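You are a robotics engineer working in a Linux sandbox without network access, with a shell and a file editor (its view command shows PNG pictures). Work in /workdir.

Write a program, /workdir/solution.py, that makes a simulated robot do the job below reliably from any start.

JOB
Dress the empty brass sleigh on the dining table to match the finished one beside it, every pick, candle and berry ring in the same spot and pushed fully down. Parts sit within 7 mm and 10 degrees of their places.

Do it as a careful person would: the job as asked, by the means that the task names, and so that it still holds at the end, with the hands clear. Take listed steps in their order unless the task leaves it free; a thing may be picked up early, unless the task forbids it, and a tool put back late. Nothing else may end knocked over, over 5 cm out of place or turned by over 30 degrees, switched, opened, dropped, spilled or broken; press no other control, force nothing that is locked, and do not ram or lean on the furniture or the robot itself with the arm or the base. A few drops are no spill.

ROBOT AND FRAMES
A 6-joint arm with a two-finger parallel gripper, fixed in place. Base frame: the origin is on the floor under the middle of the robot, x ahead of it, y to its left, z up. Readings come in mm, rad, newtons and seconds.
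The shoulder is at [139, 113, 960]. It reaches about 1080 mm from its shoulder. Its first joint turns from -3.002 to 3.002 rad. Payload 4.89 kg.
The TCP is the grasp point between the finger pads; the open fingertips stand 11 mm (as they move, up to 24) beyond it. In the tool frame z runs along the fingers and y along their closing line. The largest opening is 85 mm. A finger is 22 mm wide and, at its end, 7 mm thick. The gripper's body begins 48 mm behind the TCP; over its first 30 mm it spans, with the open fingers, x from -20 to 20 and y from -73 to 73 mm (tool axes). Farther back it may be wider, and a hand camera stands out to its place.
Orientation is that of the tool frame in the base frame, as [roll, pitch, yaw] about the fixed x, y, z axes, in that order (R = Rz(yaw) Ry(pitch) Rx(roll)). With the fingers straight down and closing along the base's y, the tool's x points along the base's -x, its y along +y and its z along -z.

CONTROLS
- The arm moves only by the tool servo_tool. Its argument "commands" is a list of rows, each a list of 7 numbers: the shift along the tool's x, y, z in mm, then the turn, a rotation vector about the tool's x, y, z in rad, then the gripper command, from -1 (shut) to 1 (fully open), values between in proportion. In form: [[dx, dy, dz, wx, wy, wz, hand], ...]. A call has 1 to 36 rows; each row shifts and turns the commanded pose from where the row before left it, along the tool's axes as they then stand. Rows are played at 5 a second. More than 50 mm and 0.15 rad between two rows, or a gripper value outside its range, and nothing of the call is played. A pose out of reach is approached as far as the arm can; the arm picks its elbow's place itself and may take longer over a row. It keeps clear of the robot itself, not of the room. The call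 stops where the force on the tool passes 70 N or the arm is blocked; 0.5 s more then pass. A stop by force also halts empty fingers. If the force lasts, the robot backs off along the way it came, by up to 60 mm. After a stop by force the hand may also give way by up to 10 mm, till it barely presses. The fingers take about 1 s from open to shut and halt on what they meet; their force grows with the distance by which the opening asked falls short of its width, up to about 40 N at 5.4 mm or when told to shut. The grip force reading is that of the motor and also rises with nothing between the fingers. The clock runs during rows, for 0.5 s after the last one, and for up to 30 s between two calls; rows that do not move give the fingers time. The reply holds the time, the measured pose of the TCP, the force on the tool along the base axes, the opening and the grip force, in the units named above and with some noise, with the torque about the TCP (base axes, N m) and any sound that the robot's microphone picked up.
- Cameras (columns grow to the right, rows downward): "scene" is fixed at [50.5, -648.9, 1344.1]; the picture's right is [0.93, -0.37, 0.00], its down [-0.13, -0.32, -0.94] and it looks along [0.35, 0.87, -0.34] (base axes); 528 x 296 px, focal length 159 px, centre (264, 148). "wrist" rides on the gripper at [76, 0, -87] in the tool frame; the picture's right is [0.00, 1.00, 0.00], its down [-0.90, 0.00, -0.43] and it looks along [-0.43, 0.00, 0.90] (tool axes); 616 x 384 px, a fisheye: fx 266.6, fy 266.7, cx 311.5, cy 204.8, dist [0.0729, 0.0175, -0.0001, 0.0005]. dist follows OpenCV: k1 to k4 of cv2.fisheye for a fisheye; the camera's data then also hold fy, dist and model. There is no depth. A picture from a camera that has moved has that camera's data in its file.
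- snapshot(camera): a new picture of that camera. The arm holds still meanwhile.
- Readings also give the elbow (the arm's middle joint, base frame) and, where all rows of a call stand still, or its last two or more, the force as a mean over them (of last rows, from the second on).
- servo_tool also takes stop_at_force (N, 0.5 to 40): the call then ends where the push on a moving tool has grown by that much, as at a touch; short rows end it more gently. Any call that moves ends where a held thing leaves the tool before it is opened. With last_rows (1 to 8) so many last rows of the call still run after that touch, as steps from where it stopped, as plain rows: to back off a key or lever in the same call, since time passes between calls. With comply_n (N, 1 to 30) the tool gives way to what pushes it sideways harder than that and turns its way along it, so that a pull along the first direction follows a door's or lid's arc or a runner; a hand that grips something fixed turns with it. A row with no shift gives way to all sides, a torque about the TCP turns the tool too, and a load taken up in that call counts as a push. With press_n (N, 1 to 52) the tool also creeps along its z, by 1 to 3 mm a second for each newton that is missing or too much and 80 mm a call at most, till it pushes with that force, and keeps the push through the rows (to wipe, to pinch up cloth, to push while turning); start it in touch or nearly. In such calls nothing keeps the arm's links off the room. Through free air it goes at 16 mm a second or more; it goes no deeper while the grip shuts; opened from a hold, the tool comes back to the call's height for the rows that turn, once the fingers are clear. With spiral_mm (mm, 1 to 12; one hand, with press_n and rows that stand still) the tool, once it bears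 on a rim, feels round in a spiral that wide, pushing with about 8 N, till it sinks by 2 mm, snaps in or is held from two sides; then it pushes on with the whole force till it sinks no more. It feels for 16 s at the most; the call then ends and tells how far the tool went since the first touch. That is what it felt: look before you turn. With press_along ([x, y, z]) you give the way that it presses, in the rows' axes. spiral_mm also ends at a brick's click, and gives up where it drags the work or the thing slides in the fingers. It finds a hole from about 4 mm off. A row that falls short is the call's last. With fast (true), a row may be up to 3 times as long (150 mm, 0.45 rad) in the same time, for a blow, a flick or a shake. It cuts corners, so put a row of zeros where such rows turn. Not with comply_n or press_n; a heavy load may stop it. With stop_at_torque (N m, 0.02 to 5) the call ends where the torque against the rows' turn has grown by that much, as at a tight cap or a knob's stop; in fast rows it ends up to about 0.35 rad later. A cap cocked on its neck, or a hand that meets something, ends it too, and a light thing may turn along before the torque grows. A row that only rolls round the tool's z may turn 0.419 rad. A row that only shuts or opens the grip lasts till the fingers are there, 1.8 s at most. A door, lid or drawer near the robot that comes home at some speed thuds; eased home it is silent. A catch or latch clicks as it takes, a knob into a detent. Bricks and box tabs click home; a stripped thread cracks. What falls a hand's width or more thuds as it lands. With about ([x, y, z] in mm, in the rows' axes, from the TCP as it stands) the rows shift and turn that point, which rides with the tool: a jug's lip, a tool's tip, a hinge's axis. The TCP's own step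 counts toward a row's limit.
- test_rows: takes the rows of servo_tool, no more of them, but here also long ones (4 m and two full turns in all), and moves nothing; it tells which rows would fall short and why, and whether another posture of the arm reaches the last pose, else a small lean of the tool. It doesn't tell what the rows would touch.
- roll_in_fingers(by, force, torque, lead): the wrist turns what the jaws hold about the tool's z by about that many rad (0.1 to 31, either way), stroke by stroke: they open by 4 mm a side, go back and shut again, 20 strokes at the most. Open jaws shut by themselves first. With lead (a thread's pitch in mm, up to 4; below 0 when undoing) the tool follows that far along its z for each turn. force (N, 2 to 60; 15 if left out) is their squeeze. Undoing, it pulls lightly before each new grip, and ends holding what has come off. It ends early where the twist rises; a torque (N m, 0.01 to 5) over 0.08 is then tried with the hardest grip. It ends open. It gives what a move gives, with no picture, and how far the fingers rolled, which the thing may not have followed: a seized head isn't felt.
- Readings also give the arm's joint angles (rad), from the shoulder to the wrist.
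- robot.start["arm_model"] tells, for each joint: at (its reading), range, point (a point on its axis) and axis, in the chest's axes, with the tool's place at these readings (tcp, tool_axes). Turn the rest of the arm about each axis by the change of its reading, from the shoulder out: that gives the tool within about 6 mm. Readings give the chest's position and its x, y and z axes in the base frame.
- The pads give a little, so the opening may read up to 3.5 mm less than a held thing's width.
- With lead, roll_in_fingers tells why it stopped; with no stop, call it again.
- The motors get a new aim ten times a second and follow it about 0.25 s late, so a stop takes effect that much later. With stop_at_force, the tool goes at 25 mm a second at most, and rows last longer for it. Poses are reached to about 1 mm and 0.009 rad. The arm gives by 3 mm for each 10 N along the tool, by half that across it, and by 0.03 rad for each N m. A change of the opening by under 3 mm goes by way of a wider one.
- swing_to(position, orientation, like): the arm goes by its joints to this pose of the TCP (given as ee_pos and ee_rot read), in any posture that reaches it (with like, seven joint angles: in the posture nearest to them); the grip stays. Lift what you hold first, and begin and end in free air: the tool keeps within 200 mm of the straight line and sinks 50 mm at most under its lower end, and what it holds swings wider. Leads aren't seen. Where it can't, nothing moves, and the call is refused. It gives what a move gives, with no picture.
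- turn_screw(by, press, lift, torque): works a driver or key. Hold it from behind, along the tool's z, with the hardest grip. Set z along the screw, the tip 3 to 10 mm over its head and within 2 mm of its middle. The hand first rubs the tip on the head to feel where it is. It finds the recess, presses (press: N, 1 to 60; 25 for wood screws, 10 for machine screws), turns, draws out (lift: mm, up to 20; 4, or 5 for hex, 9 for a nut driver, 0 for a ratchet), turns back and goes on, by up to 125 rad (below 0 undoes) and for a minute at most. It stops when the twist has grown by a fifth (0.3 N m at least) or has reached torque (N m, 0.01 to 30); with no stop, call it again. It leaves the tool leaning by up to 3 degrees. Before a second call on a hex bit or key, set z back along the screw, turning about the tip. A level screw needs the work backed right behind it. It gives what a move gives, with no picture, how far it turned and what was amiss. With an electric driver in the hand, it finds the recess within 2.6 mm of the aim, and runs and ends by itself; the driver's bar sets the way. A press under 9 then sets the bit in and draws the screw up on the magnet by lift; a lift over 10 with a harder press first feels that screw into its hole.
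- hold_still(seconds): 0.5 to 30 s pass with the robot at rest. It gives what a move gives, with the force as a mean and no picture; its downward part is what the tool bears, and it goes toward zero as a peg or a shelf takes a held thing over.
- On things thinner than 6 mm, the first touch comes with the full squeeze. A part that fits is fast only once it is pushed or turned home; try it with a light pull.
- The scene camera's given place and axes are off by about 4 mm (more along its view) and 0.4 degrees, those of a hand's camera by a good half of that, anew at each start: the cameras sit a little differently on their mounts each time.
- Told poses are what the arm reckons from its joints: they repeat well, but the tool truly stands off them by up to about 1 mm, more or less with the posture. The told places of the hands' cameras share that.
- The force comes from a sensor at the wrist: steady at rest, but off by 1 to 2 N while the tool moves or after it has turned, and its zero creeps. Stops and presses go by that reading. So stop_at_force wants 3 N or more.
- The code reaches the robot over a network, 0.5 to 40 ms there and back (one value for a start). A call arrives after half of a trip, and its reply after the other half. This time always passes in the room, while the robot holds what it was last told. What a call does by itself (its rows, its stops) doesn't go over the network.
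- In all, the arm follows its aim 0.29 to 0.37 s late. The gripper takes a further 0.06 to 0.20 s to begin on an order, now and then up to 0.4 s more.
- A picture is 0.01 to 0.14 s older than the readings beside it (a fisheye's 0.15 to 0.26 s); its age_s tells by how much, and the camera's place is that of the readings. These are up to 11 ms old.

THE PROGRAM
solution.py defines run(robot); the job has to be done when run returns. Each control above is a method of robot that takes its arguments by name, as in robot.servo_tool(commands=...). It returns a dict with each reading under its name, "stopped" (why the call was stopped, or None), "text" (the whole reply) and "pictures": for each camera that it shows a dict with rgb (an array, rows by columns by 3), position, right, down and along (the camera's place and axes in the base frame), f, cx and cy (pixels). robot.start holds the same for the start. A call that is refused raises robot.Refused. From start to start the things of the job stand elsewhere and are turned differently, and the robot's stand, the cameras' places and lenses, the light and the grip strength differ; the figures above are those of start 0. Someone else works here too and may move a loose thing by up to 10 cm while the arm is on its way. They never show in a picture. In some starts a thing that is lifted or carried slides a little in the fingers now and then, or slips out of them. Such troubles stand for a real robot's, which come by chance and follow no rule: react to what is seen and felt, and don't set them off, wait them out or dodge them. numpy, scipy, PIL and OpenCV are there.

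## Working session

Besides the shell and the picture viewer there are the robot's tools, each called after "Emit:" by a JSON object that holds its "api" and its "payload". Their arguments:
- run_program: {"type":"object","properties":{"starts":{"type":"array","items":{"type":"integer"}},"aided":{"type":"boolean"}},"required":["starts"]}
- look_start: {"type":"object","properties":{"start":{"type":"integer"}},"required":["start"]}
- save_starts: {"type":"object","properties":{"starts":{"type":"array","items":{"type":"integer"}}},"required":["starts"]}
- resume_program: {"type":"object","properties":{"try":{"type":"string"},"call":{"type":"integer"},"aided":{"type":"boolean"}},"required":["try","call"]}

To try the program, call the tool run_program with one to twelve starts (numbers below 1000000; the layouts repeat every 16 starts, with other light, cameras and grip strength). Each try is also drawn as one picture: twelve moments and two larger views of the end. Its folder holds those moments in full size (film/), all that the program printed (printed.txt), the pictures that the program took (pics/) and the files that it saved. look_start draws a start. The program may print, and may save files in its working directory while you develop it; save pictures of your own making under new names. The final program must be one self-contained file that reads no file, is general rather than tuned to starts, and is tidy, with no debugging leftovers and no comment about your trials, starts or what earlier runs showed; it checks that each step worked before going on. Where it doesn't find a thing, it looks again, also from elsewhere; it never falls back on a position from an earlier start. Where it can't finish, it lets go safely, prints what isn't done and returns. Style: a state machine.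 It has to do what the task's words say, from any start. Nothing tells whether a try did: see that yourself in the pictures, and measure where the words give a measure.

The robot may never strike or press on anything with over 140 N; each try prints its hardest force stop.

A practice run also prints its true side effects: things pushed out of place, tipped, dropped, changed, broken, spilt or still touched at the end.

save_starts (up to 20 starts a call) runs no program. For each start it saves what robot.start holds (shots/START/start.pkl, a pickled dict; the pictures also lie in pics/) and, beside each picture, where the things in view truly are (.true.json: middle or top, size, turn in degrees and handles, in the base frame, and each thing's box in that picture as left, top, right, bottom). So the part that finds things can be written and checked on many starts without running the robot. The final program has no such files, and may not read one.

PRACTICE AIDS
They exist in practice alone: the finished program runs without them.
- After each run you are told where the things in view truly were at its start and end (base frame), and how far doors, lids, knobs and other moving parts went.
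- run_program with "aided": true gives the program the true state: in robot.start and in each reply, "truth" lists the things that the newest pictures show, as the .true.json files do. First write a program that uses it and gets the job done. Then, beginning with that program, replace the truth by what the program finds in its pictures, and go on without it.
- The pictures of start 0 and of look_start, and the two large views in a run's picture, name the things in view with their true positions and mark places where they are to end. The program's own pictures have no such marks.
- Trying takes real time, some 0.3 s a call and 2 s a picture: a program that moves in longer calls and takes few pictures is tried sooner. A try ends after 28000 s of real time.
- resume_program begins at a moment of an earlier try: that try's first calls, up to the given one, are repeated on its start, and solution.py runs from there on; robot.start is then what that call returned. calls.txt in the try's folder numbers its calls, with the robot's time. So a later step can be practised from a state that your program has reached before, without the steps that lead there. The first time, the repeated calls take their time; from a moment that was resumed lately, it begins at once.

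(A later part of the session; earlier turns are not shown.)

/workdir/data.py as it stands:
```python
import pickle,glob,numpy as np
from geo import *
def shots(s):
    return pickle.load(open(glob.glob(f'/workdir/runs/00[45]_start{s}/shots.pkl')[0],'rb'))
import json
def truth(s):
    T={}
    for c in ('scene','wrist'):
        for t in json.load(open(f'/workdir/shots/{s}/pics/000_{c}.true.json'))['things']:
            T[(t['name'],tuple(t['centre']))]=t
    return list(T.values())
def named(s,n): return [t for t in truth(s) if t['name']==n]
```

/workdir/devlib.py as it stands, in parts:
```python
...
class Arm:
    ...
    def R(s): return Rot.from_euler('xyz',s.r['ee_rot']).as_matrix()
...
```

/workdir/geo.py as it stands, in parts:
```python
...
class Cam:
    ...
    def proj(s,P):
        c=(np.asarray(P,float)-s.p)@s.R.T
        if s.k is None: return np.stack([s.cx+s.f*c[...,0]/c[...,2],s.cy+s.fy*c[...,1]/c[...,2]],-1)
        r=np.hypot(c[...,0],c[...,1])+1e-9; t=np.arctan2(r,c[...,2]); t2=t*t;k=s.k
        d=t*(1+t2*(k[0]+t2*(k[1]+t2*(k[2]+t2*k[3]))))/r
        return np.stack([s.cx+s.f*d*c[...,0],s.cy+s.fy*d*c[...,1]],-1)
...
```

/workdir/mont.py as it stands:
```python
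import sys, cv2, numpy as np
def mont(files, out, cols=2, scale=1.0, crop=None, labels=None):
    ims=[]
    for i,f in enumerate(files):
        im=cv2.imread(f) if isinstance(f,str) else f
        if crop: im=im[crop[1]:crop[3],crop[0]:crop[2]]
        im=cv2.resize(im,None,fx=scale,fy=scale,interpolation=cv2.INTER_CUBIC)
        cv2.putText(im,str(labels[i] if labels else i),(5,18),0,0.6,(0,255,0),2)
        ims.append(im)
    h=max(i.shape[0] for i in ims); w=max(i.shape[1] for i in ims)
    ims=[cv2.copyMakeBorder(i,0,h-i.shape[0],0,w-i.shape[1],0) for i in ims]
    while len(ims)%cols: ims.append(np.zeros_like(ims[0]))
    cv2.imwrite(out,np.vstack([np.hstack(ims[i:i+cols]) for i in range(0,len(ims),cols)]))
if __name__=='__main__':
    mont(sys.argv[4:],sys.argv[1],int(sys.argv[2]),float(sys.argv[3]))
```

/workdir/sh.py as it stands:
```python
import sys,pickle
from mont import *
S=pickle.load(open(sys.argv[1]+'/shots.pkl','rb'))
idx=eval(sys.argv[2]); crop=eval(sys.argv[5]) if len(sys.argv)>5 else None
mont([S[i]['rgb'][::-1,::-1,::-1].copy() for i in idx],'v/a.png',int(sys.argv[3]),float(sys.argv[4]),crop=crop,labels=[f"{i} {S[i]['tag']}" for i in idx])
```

View /workdir/v/a.png

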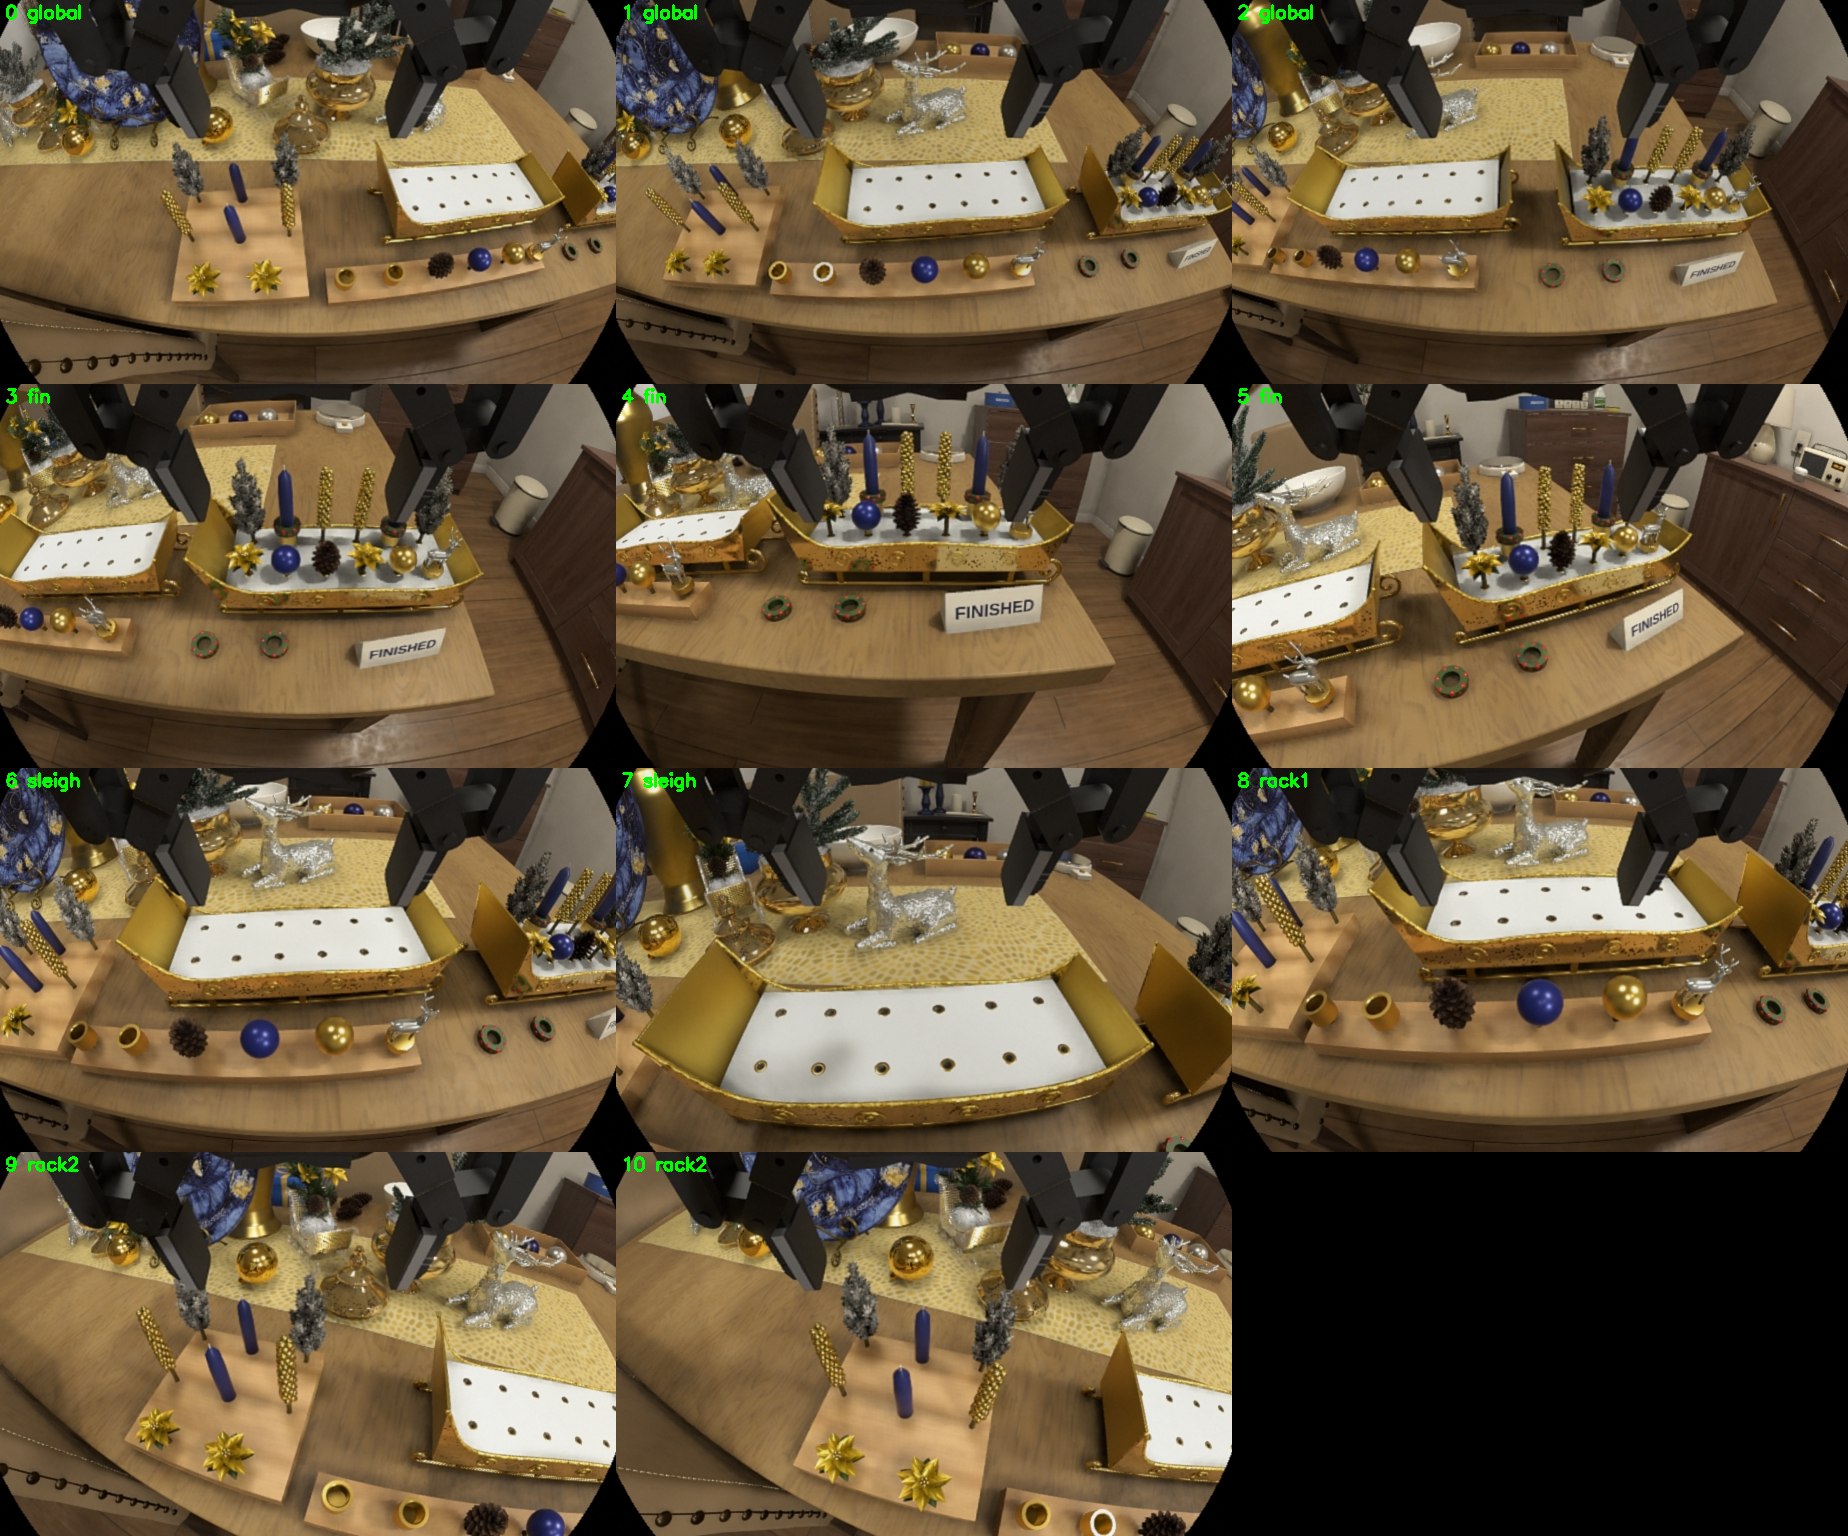

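```bash
cd /workdir; python3 sh.py runs/006_start9 "[9+7*k+j for k in range(7) for j in (1,2,4,6)]" 4 1.3 "(160,20,460,260)"; grep -c . runs/006_start9/log.txt; grep -E "insert|grip|lift" runs/006_start9/log.txt | cut -c1-230 | head -50
```

```text
139
grip 0 t 33.2 p [801.3, 121.7, 903.4] rot [-3.138, 0.526, -3.053] F [0.1, 0.6, -0.1] T [-0.08, 0.06, -0.07] open 30.4 37.7  ['mean force: [0.15, 0.35, -0.3]']
lift ->[801.3, 121.7, 915.4] t 34.7 p [801.4, 121.8, 915.6] rot [-3.138, 0.527, -3.053] F [0.2, 0.4, -1.0] T [-0.04, -0.02, -0.05] open 30.4 38.3  ['mean force: [0.09, 0.21, -1.13]']
insert ->[817.9, -220.7, 962.4] t 43.8 p [818.5, -221.4, 961.9] rot [3.14, 0.524, -3.065] F [-0.1, -0.4, -0.7] T [0.05, -0.03, 0.05] open 30.4 37.7  ['mean force: [0.02, -0.02, -0.46]']
insert ->[817.9, -220.7, 959.4] t 45.2 p [817.8, -220.6, 960.3] rot [-3.136, 0.517, -3.07] F [0.2, 0.1, 0.5] T [0.01, -0.02, -0.02] open 30.4 38.0  ['mean force: [0.23, 0.06, 0.47]']
insert ->[817.9, -220.7, 956.4] t 46.7 p [817.5, -221.1, 960.2] rot [-3.142, 0.525, -3.065] F [-0.3, 0.1, 6.8] T [-0.01, 0.02, -0.02] open 30.4 37.9  ['mean force: [-0.4, -0.11, 6.86]']
insert ->[817.9, -220.7, 953.4] t 48.2 p [818.5, -221.0, 960.1] rot [-3.14, 0.534, -3.063] F [0.0, 0.8, 18.7] T [0.03, 0.01, -0.02] open 30.4 38.0  ['mean force: [-0.13, 0.79, 18.57]']
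grip 60 t 50.5 p [818.6, -221.1, 959.5] rot [-3.142, 0.534, -3.065] F [-0.1, 0.0, 0.0] T [-0.01, -0.03, 0.0] open 60.1 0.0  ['mean force: [-0.09, 0.03, 0.38]']
grip 0 t 62.0 p [725.6, 115.0, 899.5] rot [-3.14, 0.515, -3.058] F [-0.3, 0.1, 0.3] T [-0.04, -0.02, 0.01] open 18.1 37.8  ['mean force: [-0.1, 0.3, 0.0]']
lift ->[725.6, 115.0, 911.5] t 63.5 p [725.6, 115.1, 911.6] rot [-3.14, 0.517, -3.058] F [-0.1, 0.1, -1.0] T [-0.05, -0.12, -0.01] open 18.1 37.6  ['mean force: [0.1, 0.1, -1.04]']
insert ->[825.1, -316.5, 957.4] t 73.1 p [824.9, -316.8, 957.2] rot [3.129, 0.524, -3.071] F [0.0, -0.2, -0.7] T [0.01, -0.05, 0.02] open 17.6 38.1  ['mean force: [-0.11, -0.21, -0.65]']
insert ->[825.1, -316.5, 954.4] t 74.5 p [824.9, -316.3, 956.3] rot [-3.141, 0.525, -3.073] F [0.1, 1.3, 4.1] T [0.11, 0.08, -0.04] open 17.6 38.2  ['mean force: [0.08, 0.9, 3.95]']
insert ->[825.1, -316.5, 951.4] t 76.0 p [825.3, -316.2, 956.2] rot [-3.138, 0.525, -3.063] F [-0.5, 1.2, 12.1] T [0.2, -0.02, 0.01] open 17.6 38.2  ['mean force: [-0.41, 1.43, 12.12]']
insert ->[825.1, -316.5, 948.4] t 77.5 p [825.3, -316.9, 955.9] rot [-3.135, 0.536, -3.059] F [-0.3, 0.6, 24.1] T [0.09, -0.02, -0.01] open 18.1 38.1  ['mean force: [-0.23, 0.82, 23.92]']
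grip 40 t 80.0 p [825.7, -317.4, 956.1] rot [-3.136, 0.536, -3.06] F [-0.2, 0.1, 0.2] T [0.0, -0.02, -0.01] open 40.3 0.0  ['mean force: [-0.2, 0.16, -0.12]']
grip 0 t 91.5 p [661.7, -109.0, 818.3] rot [3.14, 0.522, -3.085] F [-0.2, 0.4, 0.2] T [-0.02, -0.07, -0.03] open 26.9 38.2  ['mean force: [-0.12, 0.4, 0.12]']
lift ->[661.7, -109.0, 830.3] t 93.0 p [661.8, -108.8, 830.3] rot [3.14, 0.522, -3.085] F [-0.2, 0.1, -1.4] T [-0.01, -0.11, -0.04] open 26.9 37.5  ['mean force: [-0.28, -0.02, -1.23]']
insert ->[821.5, -268.6, 874.4] t 102.5 p [821.8, -268.6, 874.3] rot [-3.138, 0.524, -3.065] F [0.0, -0.5, 0.0] T [0.07, 0.04, 0.03] open 26.9 37.9  ['mean force: [0.13, -0.2, 0.03]']
insert ->[821.5, -268.6, 871.4] t 103.9 p [821.0, -269.1, 871.7] rot [3.136, 0.524, -3.063] F [0.1, -1.1, 0.3] T [-0.05, 0.0, -0.01] open 26.9 37.8  ['mean force: [-0.03, -1.21, -0.2]']
insert ->[821.5, -268.6, 868.4] t 105.4 p [821.2, -269.1, 868.9] rot [3.141, 0.522, -3.07] F [-1.9, -2.0, 0.8] T [-0.07, 0.07, 0.01] open 26.9 38.1  ['mean force: [-1.69, -2.06, 0.96]']
insert ->[821.5, -268.6, 865.4] t 106.8 p [821.1, -268.8, 865.5] rot [-3.14, 0.52, -3.07] F [-3.7, -2.8, 0.8] T [-0.22, 0.11, -0.04] open 26.9 37.7  ['mean force: [-3.41, -2.73, 0.96]']
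insert ->[821.5, -268.6, 862.4] t 108.3 p [821.3, -268.7, 862.9] rot [-3.138, 0.522, -3.061] F [-4.3, -3.5, 2.1] T [-0.14, 0.14, 0.0] open 26.9 38.0  ['mean force: [-4.53, -3.45, 2.39]']
insert ->[821.5, -268.6, 859.4] t 109.7 p [821.3, -269.0, 859.3] rot [-3.138, 0.522, -3.061] F [-3.7, -3.4, 2.9] T [-0.22, 0.21, -0.04] open 26.9 38.0  ['mean force: [-4.19, -3.45, 2.84]']
insert ->[821.5, -268.6, 856.4] t 111.2 p [821.1, -268.8, 856.6] rot [3.14, 0.529, -3.067] F [-5.1, -4.0, 2.9] T [-0.23, 0.18, -0.05] open 26.9 37.8  ['mean force: [-5.14, -3.97, 2.93]']
insert ->[821.5, -268.6, 853.4] t 112.6 p [821.2, -269.0, 853.4] rot [3.138, 0.525, -3.07] F [-6.3, -4.7, 3.8] T [-0.29, 0.08, -0.03] open 26.9 37.9  ['mean force: [-6.27, -4.34, 3.86]']
insert ->[821.5, -268.6, 850.4] t 114.0 p [822.0, -268.4, 851.0] rot [-3.135, 0.522, -3.068] F [-5.6, -4.0, 3.5] T [-0.26, 0.13, -0.06] open 26.9 37.8  ['mean force: [-5.54, -4.13, 4.03]']
grip 45 t 116.1 p [821.8, -266.8, 850.4] rot [-3.131, 0.522, -3.069] F [-1.3, 2.9, -1.1] T [0.0, -0.1, -0.05] open 45.1 0.1  ['mean force: [-1.13, 2.85, -1.0]']
grip 0 t 127.7 p [671.9, -308.8, 820.1] rot [3.14, 0.524, -3.084] F [-0.1, -0.3, 1.4] T [0.01, 0.07, 0.01] open 35.7 37.5  ['mean force: [-0.2, -0.09, 0.9]']
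lift ->[671.9, -308.8, 832.1] t 129.1 p [672.0, -308.8, 831.7] rot [3.14, 0.524, -3.084] F [-0.3, 0.6, -0.7] T [-0.08, -0.06, -0.05] open 35.7 38.0  ['mean force: [-0.31, 0.19, -0.48]']
insert ->[765.7, -272.8, 876.4] t 138.1 p [765.1, -273.0, 875.9] rot [-3.136, 0.518, -3.063] F [0.5, 0.7, 0.8] T [-0.08, 0.04, -0.02] open 35.7 37.9  ['mean force: [0.1, 0.19, 0.53]']
insert ->[765.7, -272.8, 873.4] t 139.5 p [765.4, -272.7, 875.9] rot [3.141, 0.525, -3.066] F [-0.7, -0.1, 4.3] T [-0.11, 0.04, -0.05] open 35.7 37.6  ['mean force: [-0.69, -0.69, 4.32]']
insert ->[765.7, -272.8, 870.4] t 141.0 p [766.3, -272.7, 876.1] rot [3.141, 0.532, -3.065] F [0.0, 1.2, 15.0] T [0.06, -0.01, 0.01] open 35.7 38.1  ['mean force: [-0.64, 1.25, 14.91]']
grip 50 t 143.0 p [766.2, -272.6, 876.2] rot [3.14, 0.534, -3.065] F [-0.2, 0.4, -0.4] T [-0.06, -0.06, -0.03] open 50.4 0.0  ['mean force: [-0.29, 0.26, -0.28]']
grip 0 t 154.4 p [668.7, -242.9, 826.2] rot [-3.139, 0.522, -3.091] F [0.2, 0.0, 0.4] T [0.02, 0.04, 0.02] open 34.9 37.8  ['mean force: [-0.01, 0.13, 0.36]']
lift ->[668.7, -242.9, 838.2] t 155.8 p [668.3, -243.1, 838.0] rot [-3.138, 0.524, -3.091] F [-0.2, -0.5, -1.0] T [0.07, -0.1, 0.01] open 34.9 37.5  ['mean force: [-0.33, -0.15, -0.85]']
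insert ->[769.3, -320.7, 882.4] t 164.5 p [769.3, -321.2, 882.8] rot [3.14, 0.527, -3.07] F [-0.1, -0.4, -0.2] T [0.04, -0.01, 0.04] open 34.9 37.4  ['mean force: [-0.28, -0.13, 0.11]']
insert ->[769.3, -320.7, 879.4] t 165.9 p [769.2, -321.0, 882.4] rot [-3.141, 0.529, -3.059] F [-0.2, 0.0, 6.0] T [0.02, 0.03, 0.02] open 34.9 37.2  ['mean force: [-0.04, -0.64, 4.97]']
insert ->[769.3, -320.7, 876.4] t 167.4 p [769.4, -320.5, 882.3] rot [-3.135, 0.525, -3.065] F [-0.1, -0.4, 15.4] T [-0.03, -0.02, -0.01] open 34.9 37.8  ['mean force: [-0.37, -0.44, 15.3]']
grip 50 t 169.5 p [769.8, -321.0, 882.2] rot [-3.136, 0.525, -3.065] F [0.0, -0.4, -0.3] T [0.07, -0.03, 0.02] open 50.0 0.0  ['mean force: [0.08, -0.07, 0.03]', 'heard: thud']
grip 0 t 182.3 p [653.1, 74.7, 829.1] rot [3.141, 0.523, -3.056] F [-0.1, -0.4, -0.2] T [0.06, -0.03, 0.03] open 44.7 36.3  ['mean force: [-0.22, -0.3, 0.01]']
lift ->[653.1, 74.7, 841.1] t 183.7 p [653.2, 74.8, 840.7] rot [3.141, 0.523, -3.056] F [-0.6, -0.9, -1.1] T [0.12, -0.16, 0.08] open 44.7 37.4  ['mean force: [-0.41, -0.74, -1.0]']
insert ->[762.1, -224.9, 886.4] t 193.4 p [761.9, -224.9, 886.8] rot [3.14, 0.527, -3.065] F [-0.1, 0.6, 0.2] T [-0.06, 0.0, -0.04] open 44.7 37.2  ['mean force: [0.22, 0.47, 0.06]']
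insert ->[762.1, -224.9, 883.4] t 194.8 p [762.8, -225.2, 885.9] rot [3.14, 0.517, -3.073] F [-0.3, 0.6, 5.3] T [0.01, -0.02, -0.01] open 44.7 37.3  ['mean force: [-0.4, 0.62, 5.25]']
insert ->[762.1, -224.9, 880.4] t 196.3 p [762.2, -225.1, 885.9] rot [-3.136, 0.531, -3.061] F [-0.5, 0.9, 15.2] T [0.08, 0.16, 0.0] open 44.7 37.0  ['mean force: [-0.77, 0.83, 14.95]']
grip 60 t 198.4 p [762.1, -225.1, 886.0] rot [-3.136, 0.531, -3.061] F [0.2, -0.4, 0.4] T [0.07, 0.07, 0.03] open 60.1 0.0  ['mean force: [0.04, -0.17, 0.37]']
grip 0 t 210.2 p [679.2, -445.0, 836.4] rot [3.138, 0.523, -3.096] F [-0.4, 1.7, 0.3] T [0.06, -0.01, 0.0] open 34.9 38.1  ['mean force: [-0.24, 1.14, 0.05]']
lift ->[679.2, -445.0, 848.4] t 211.7 p [679.1, -444.9, 847.6] rot [-3.142, 0.524, -3.095] F [0.0, 0.4, -1.2] T [-0.03, -0.07, -0.02] open 34.9 37.6  ['mean force: [-0.02, 0.18, -1.25]']
insert ->[780.0, -464.2, 892.4] t 220.5 p [779.7, -464.5, 892.5] rot [-3.14, 0.525, -3.06] F [-0.1, 0.6, -0.4] T [-0.07, -0.04, -0.04] open 34.9 38.0  ['mean force: [-0.28, 0.45, -0.21]']
insert ->[780.0, -464.2, 889.4] t 221.9 p [780.0, -464.2, 892.2] rot [-3.136, 0.525, -3.068] F [-0.9, -0.7, 4.7] T [0.02, 0.09, 0.02] open 34.9 37.5  ['mean force: [-1.06, -0.8, 4.45]']
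insert ->[780.0, -464.2, 886.4] t 223.4 p [780.0, -464.6, 892.1] rot [3.136, 0.529, -3.065] F [-2.2, 1.1, 14.6] T [0.04, 0.04, -0.04] open 34.9 37.7  ['mean force: [-1.62, 1.51, 14.2]']
grip 60 t 225.9 p [779.9, -464.6, 891.3] rot [3.136, 0.529, -3.065] F [-0.3, 0.0, -0.2] T [0.01, -0.05, -0.01] open 60.5 0.1  ['mean force: [-0.19, 0.17, 0.75]']
```

View /workdir/v/a.png

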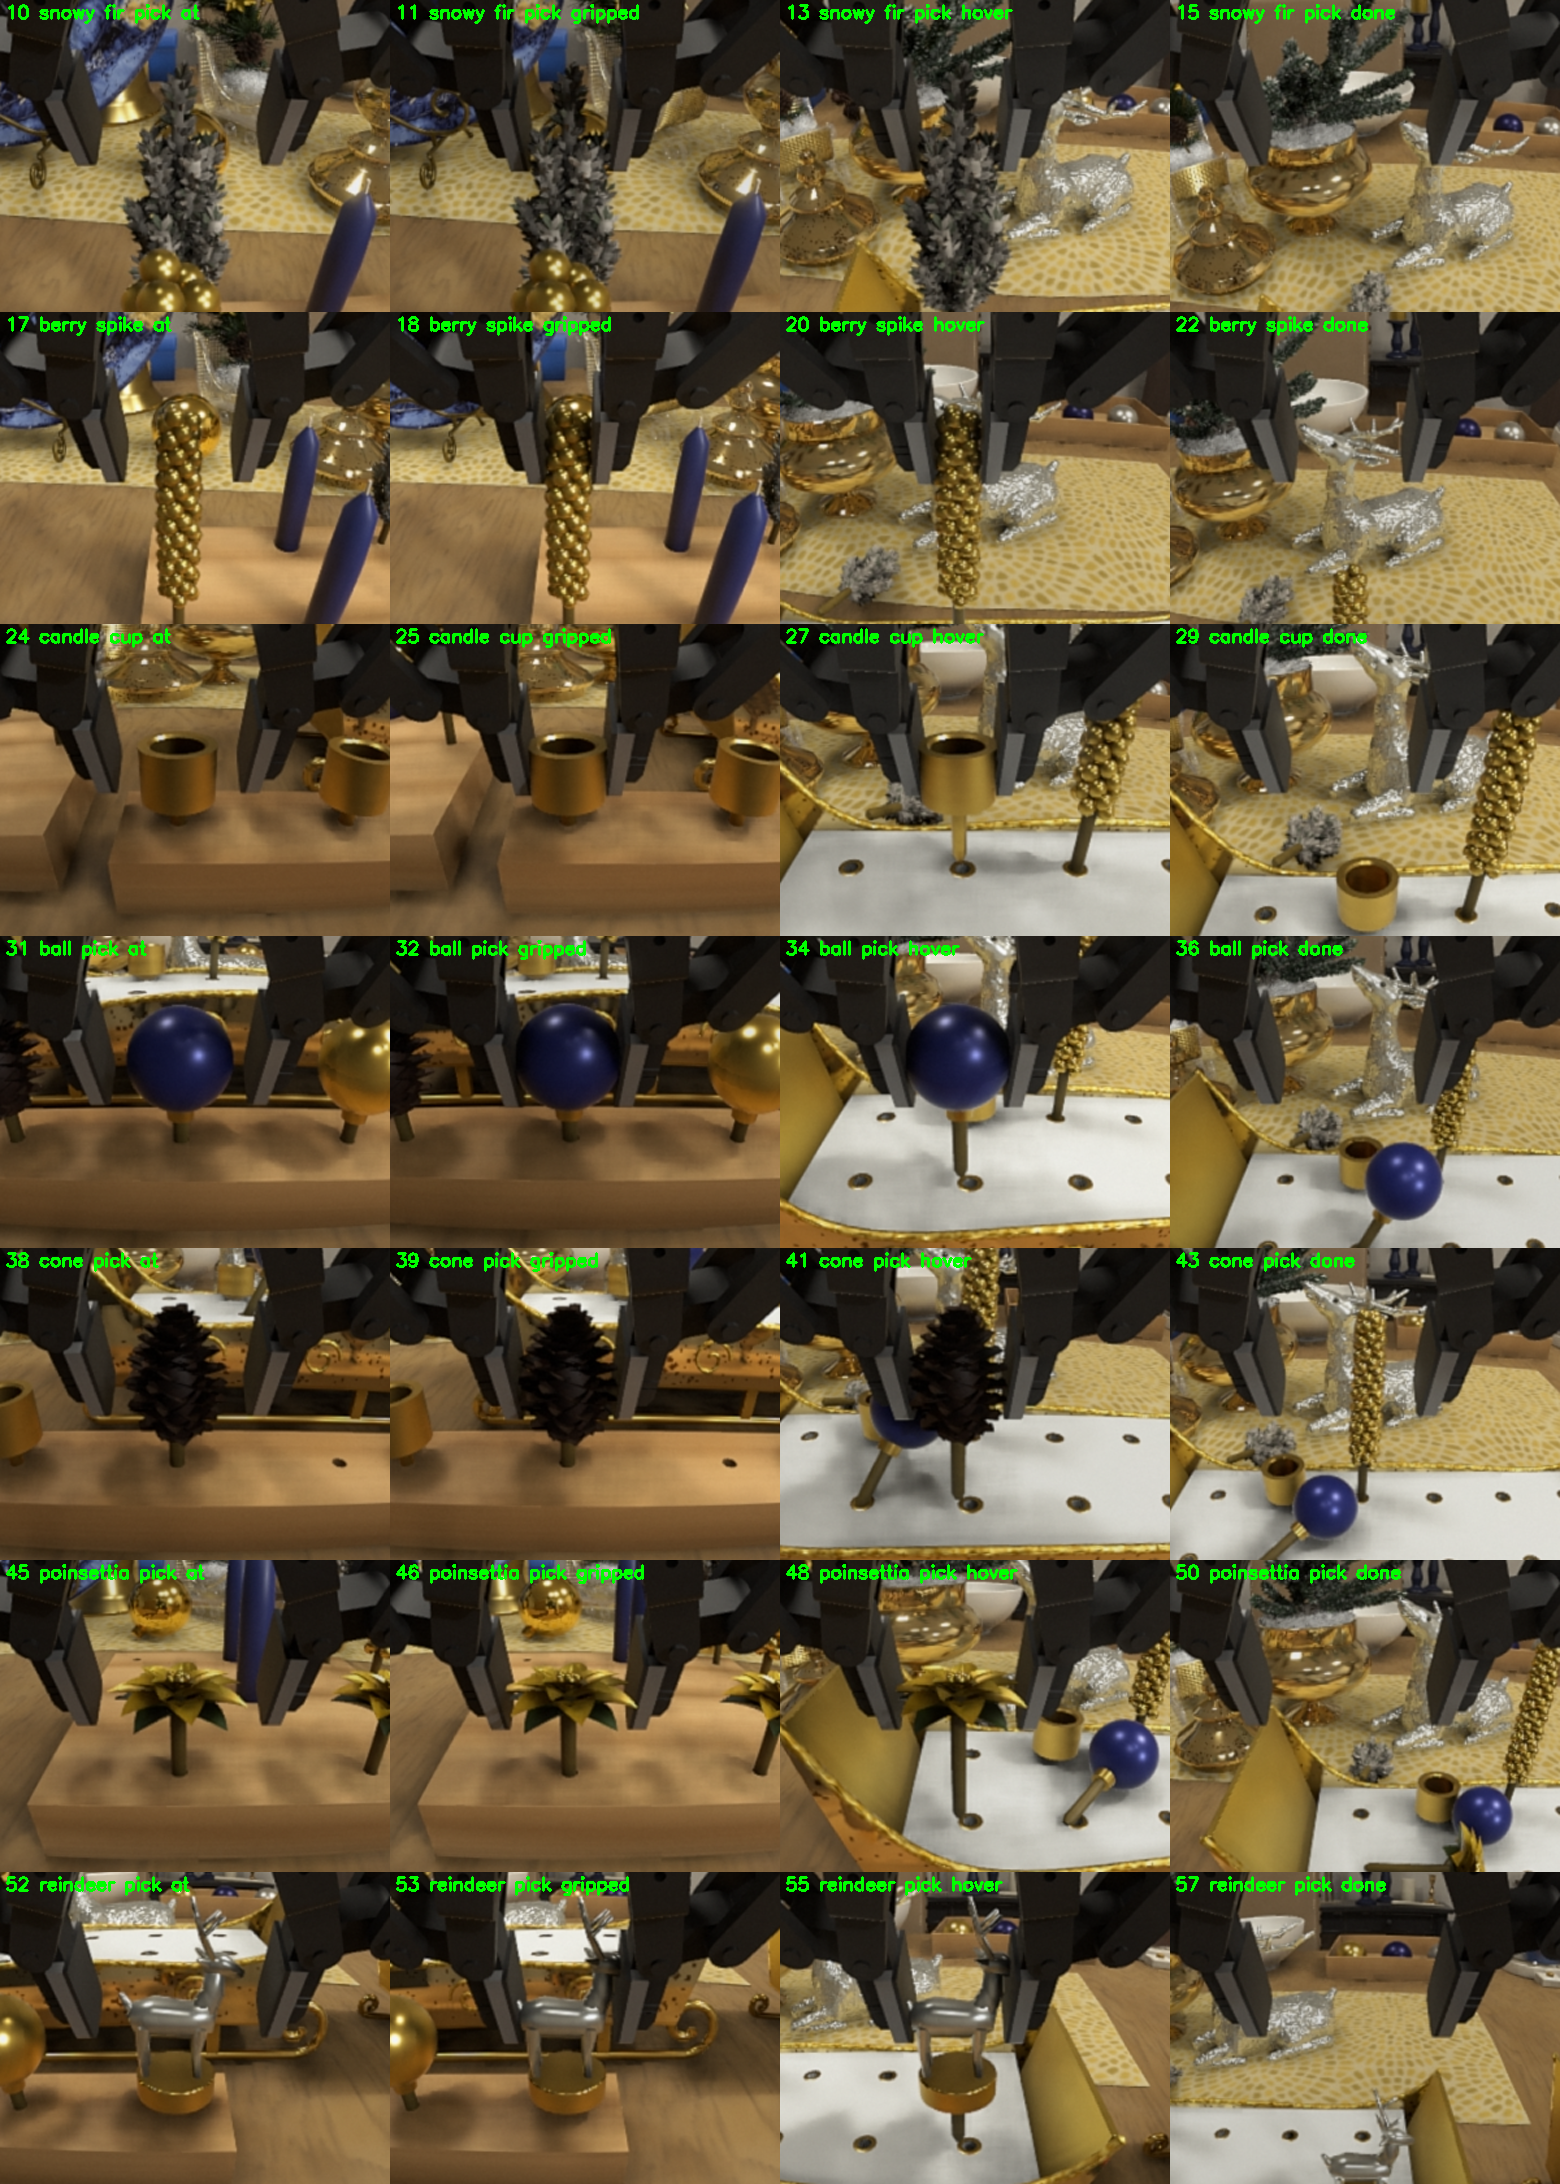

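```bash
cd /workdir; python3 ba.py; grep "^cal" runs/006_start9/log.txt runs/007_start9/log.txt; cat t2.py; python3 t2.py
```

```text
0 [-2.19   2.718] 827.23 0.34 [ 2.339  1.405 -3.548] [ 0.123  0.092 -0.118] [0.002 0.999 1.001] 0.27 86
1 [-0.26   5.186] 825.12 -0.14 [-0.95   2.862 -8.124] [ 0.123 -0.077  0.046] [-0.003  0.996  1.002] 0.23 90
2 [-0.26   2.559] 826.42 -0.08 [-1.556  2.289 -4.89 ] [ 0.203 -0.142 -0.149] [-0.002  1.003  1.005] 0.31 85
3 [1.98  4.892] 826.99 0.53 [ 4.341  5.613 -5.242] [-0.028 -0.104 -0.078] [-0.002  0.999  1.003] 0.31 89
4 [1.712 1.286] 826.36 -0.34 [-2.112  4.42  -3.071] [ 0.062  0.107 -0.159] [-0.003  0.998  1.003] 0.31 91
5 [0.033 3.051] 826.33 0.32 [0.99  3.839 0.307] [ 0.068 -0.037 -0.041] [-0.001  0.996  1.001] 0.31 84
6 [1.317 4.281] 825.58 0.25 [-0.318 -0.5   -2.051] [ 0.189 -0.338 -0.164] [-0.002  1.     1.003] 0.23 91
7 [1.135 2.807] 824.5 0.37 [0.596 1.725 1.096] [ 0.055  0.313 -0.078] [-0.003  0.999  1.002] 0.16 90
8 [-0.092  3.005] 825.27 -0.25 [ 1.894  2.151 -1.323] [-0.293  0.003 -0.29 ] [-0.003  0.998  1.002] 0.3 84
9 [1.289 2.855] 825.84 0.05 [-2.831  3.298 -1.61 ] [0.076 0.097 0.01 ] [-0.003  1.     1.004] 0.32 86
10 [1.02  4.024] 825.2 0.27 [-0.49   0.965 -0.179] [ 0.052 -0.349 -0.164] [-0.004  0.998  1.002] 0.24 89
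11 [1.252 3.246] 826.34 0.22 [ 3.155  1.772 -6.696] [-0.042 -0.076  0.104] [-0.001  0.999  1.002] 0.22 90
12 [-0.406  3.362] 823.56 0.1 [ 0.985 -0.962  5.494] [ 0.04   0.134 -0.217] [-0.003  0.997  1.001] 0.41 91
13 [ 0.959 -0.944] 823.11 0.51 [ 3.011  1.252 -1.273] [ 0.066  0.093 -0.229] [-0.003  0.997  1.001] 0.24 89
14 [0.344 4.419] 824.3 -0.22 [ 0.617  3.71  -2.956] [0.255 0.1   0.066] [-0.003  0.997  1.002] 0.24 93
15 [0.484 5.813] 825.35 -0.29 [4.032 3.742 0.074] [-0.007  0.12   0.289] [-0.001  0.998  1.002] 0.22 91
runs/006_start9/log.txt:cal [798.9771, -342.4914, 823.3574, 0.0748, -2.6107, -0.5221, -0.6534, 0.0046, 0.0011, 0.003] 0.33301305902064476 [12, 11, 12, 12, 12, 12, 11, 12]
runs/007_start9/log.txt:cal [798.8936, -342.678, 823.0587, 0.0742, -2.6417, -0.6929, -0.4649, 0.0044, 0.0019, 0.0029] 0.28459525466442454 [12, 11, 12, 12, 12, 12, 11, 12]
from ba import *; from mont import *
np.set_printoptions(precision=2,suppress=True,linewidth=200)
ims=[]
for s in range(16):
    S=shots(s); A=np.array([d['rgb'] for d in S]).astype(np.float32)
    med=np.median(A,0)
    g=np.median(A[...,0]-A[...,2]*0,0)
    def cross(prof):
        lo,hi=np.median(prof[:3]),np.median(prof[-3:]); t=np.clip((prof-lo)/(hi-lo),0,1); return (1-t).sum()-.5
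    # inner edges at rows 268..276, top edges
    L=np.mean([205+cross(g[v,205:240]) for v in range(272,280)]); R=np.mean([415-cross(g[v,415:380:-1]) for v in range(272,280)])
    t=named(s,'brass sleigh')[0]; yaw=np.radians((t['yaw']%180)-90)
    cams=[Cam(d) for d in S]; cams=[cams[i] for i in (0,1,2,6,7,8,9,10)]
    x,r,M=solve(cams,[*t['centre'][:2],825,yaw])
    print(s,np.array([(L+R)/2-311.5,R-L]),x[4:7],np.degrees(x[7:10]),x[:3]-[*t['centre'][:2],0])
    if s in (0,3,6,7,9,13): ims.append(med[230:340,150:470,::-1].astype(np.uint8).copy())
mont(ims,'v/a.png',2,3)
0 [ -1.73 176.85] [ 2.35  2.28 -3.65] [ 0.09  0.08 -0.13] [ -2.42   2.81 828.42]
1 [  3.24 170.81] [-1.33 -0.07 -8.28] [ 0.21 -0.06  0.05] [ -1.23   4.68 822.69]
2 [  1.94 173.11] [-1.27 -0.28 -6.13] [ 0.22 -0.18 -0.16] [ -2.96   3.01 825.58]
3 [ -4.91 173.37] [ 4.08  2.97 -5.68] [ 0.03 -0.11 -0.08] [  0.42   4.66 825.3 ]
4 [  2.91 173.71] [-2.32  1.34 -3.47] [ 0.13  0.1  -0.16] [  0.26   1.08 824.06]
5 [ -0.37 178.81] [0.94 2.9  0.39] [ 0.1  -0.04 -0.03] [ -0.21   2.97 825.54]
6 [  0.15 173.66] [-0.48 -2.63 -2.42] [ 0.23 -0.34 -0.17] [  0.06   4.11 824.19]
7 [  0.61 176.82] [ 0.44 -0.58  0.7 ] [ 0.11  0.3  -0.08] [  0.06   2.68 822.75]
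8 [ -1.76 175.98] [ 1.84 -0.18 -1.72] [-0.23 -0.01 -0.29] [ -1.13   2.99 823.52]
9 [  4.2  172.98] [-3.16 -0.51 -2.28] [ 0.14  0.11 -0.  ] [ -1.02   2.47 823.33]
10 [  0.69 173.07] [-0.66 -1.74 -0.58] [ 0.12 -0.33 -0.16] [ -0.01   3.72 822.98]
11 [ -2.67 172.45] [ 3.21  0.66 -6.96] [-0.02 -0.08  0.1 ] [  0.41   3.32 825.78]
12 [ -1.57 179.88] [ 0.87 -2.73  5.33] [ 0.09  0.12 -0.2 ] [ -0.65   3.31 821.74]
13 [ -3.39 172.6 ] [ 2.75 -1.03 -1.53] [ 0.13  0.08 -0.23] [  0.24  -1.17 821.11]
14 [  0.65 174.74] [ 0.34  1.3  -3.12] [0.33 0.11 0.07] [ -0.44   4.06 822.31]
15 [  0.16 175.36] [3.85 2.49 0.04] [0.03 0.11 0.28] [ -0.19   5.68 824.58]
```

```bash
cd /workdir; cat > t4.py <<'E'
from data import *; from mont import *
ims=[]
for s in (0,7,9,13):
    S=shots(s); A=np.array([d['rgb'] for d in S]).astype(np.float32)
    med=np.percentile(A,70,axis=0)
    d=S[0]; c=Cam(d); R=Rot.from_euler('xyz',d['ee_rot']).as_matrix(); p=np.array(d['ee_pos'])
    im=cv2.resize(med[230:340,170:450,::-1].astype(np.uint8).copy(),None,fx=6,fy=6,interpolation=cv2.INTER_CUBIC)
    im=np.clip(255*(im/255.)**.6,0,255).astype(np.uint8)
    for sg in (-1,1):
        for x in (-11,11):
            for y in (42.5,49.5):
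                for z in (11,-26.5):
                    uv=c.proj(p+R@[x,sg*y,z]); q=((uv-[170,230]+.5)*6).astype(int); cv2.circle(im,tuple(q.tolist()),3,(0,0,255),-1)
    ims.append(im); print(S[0]['opening'],(c.p-p)@R,c.f,c.cx,c.cy,c.k, S[0]['rgb'].shape)
mont(ims[::2]+ims[3:],'v/a.png',1,0.8)
E
python3 t4.py
```

```text
85.1 [ 75.53674808  -0.29296807 -87.94949607] 266.6 311.5 204.8 [ 0.0729  0.0175 -0.0001  0.0005] (384, 616, 3)
85.2 [ 75.47567832  -0.39623739 -87.63946017] 266.6 311.5 204.8 [ 0.0729  0.0175 -0.0001  0.0005] (384, 616, 3)
85.3 [ 75.67741458   0.72364738 -87.79649912] 266.6 311.5 204.8 [ 0.0729  0.0175 -0.0001  0.0005] (384, 616, 3)
85.3 [ 75.72069799   0.77240399 -87.78649832] 266.6 311.5 204.8 [ 0.0729  0.0175 -0.0001  0.0005] (384, 616, 3)
```

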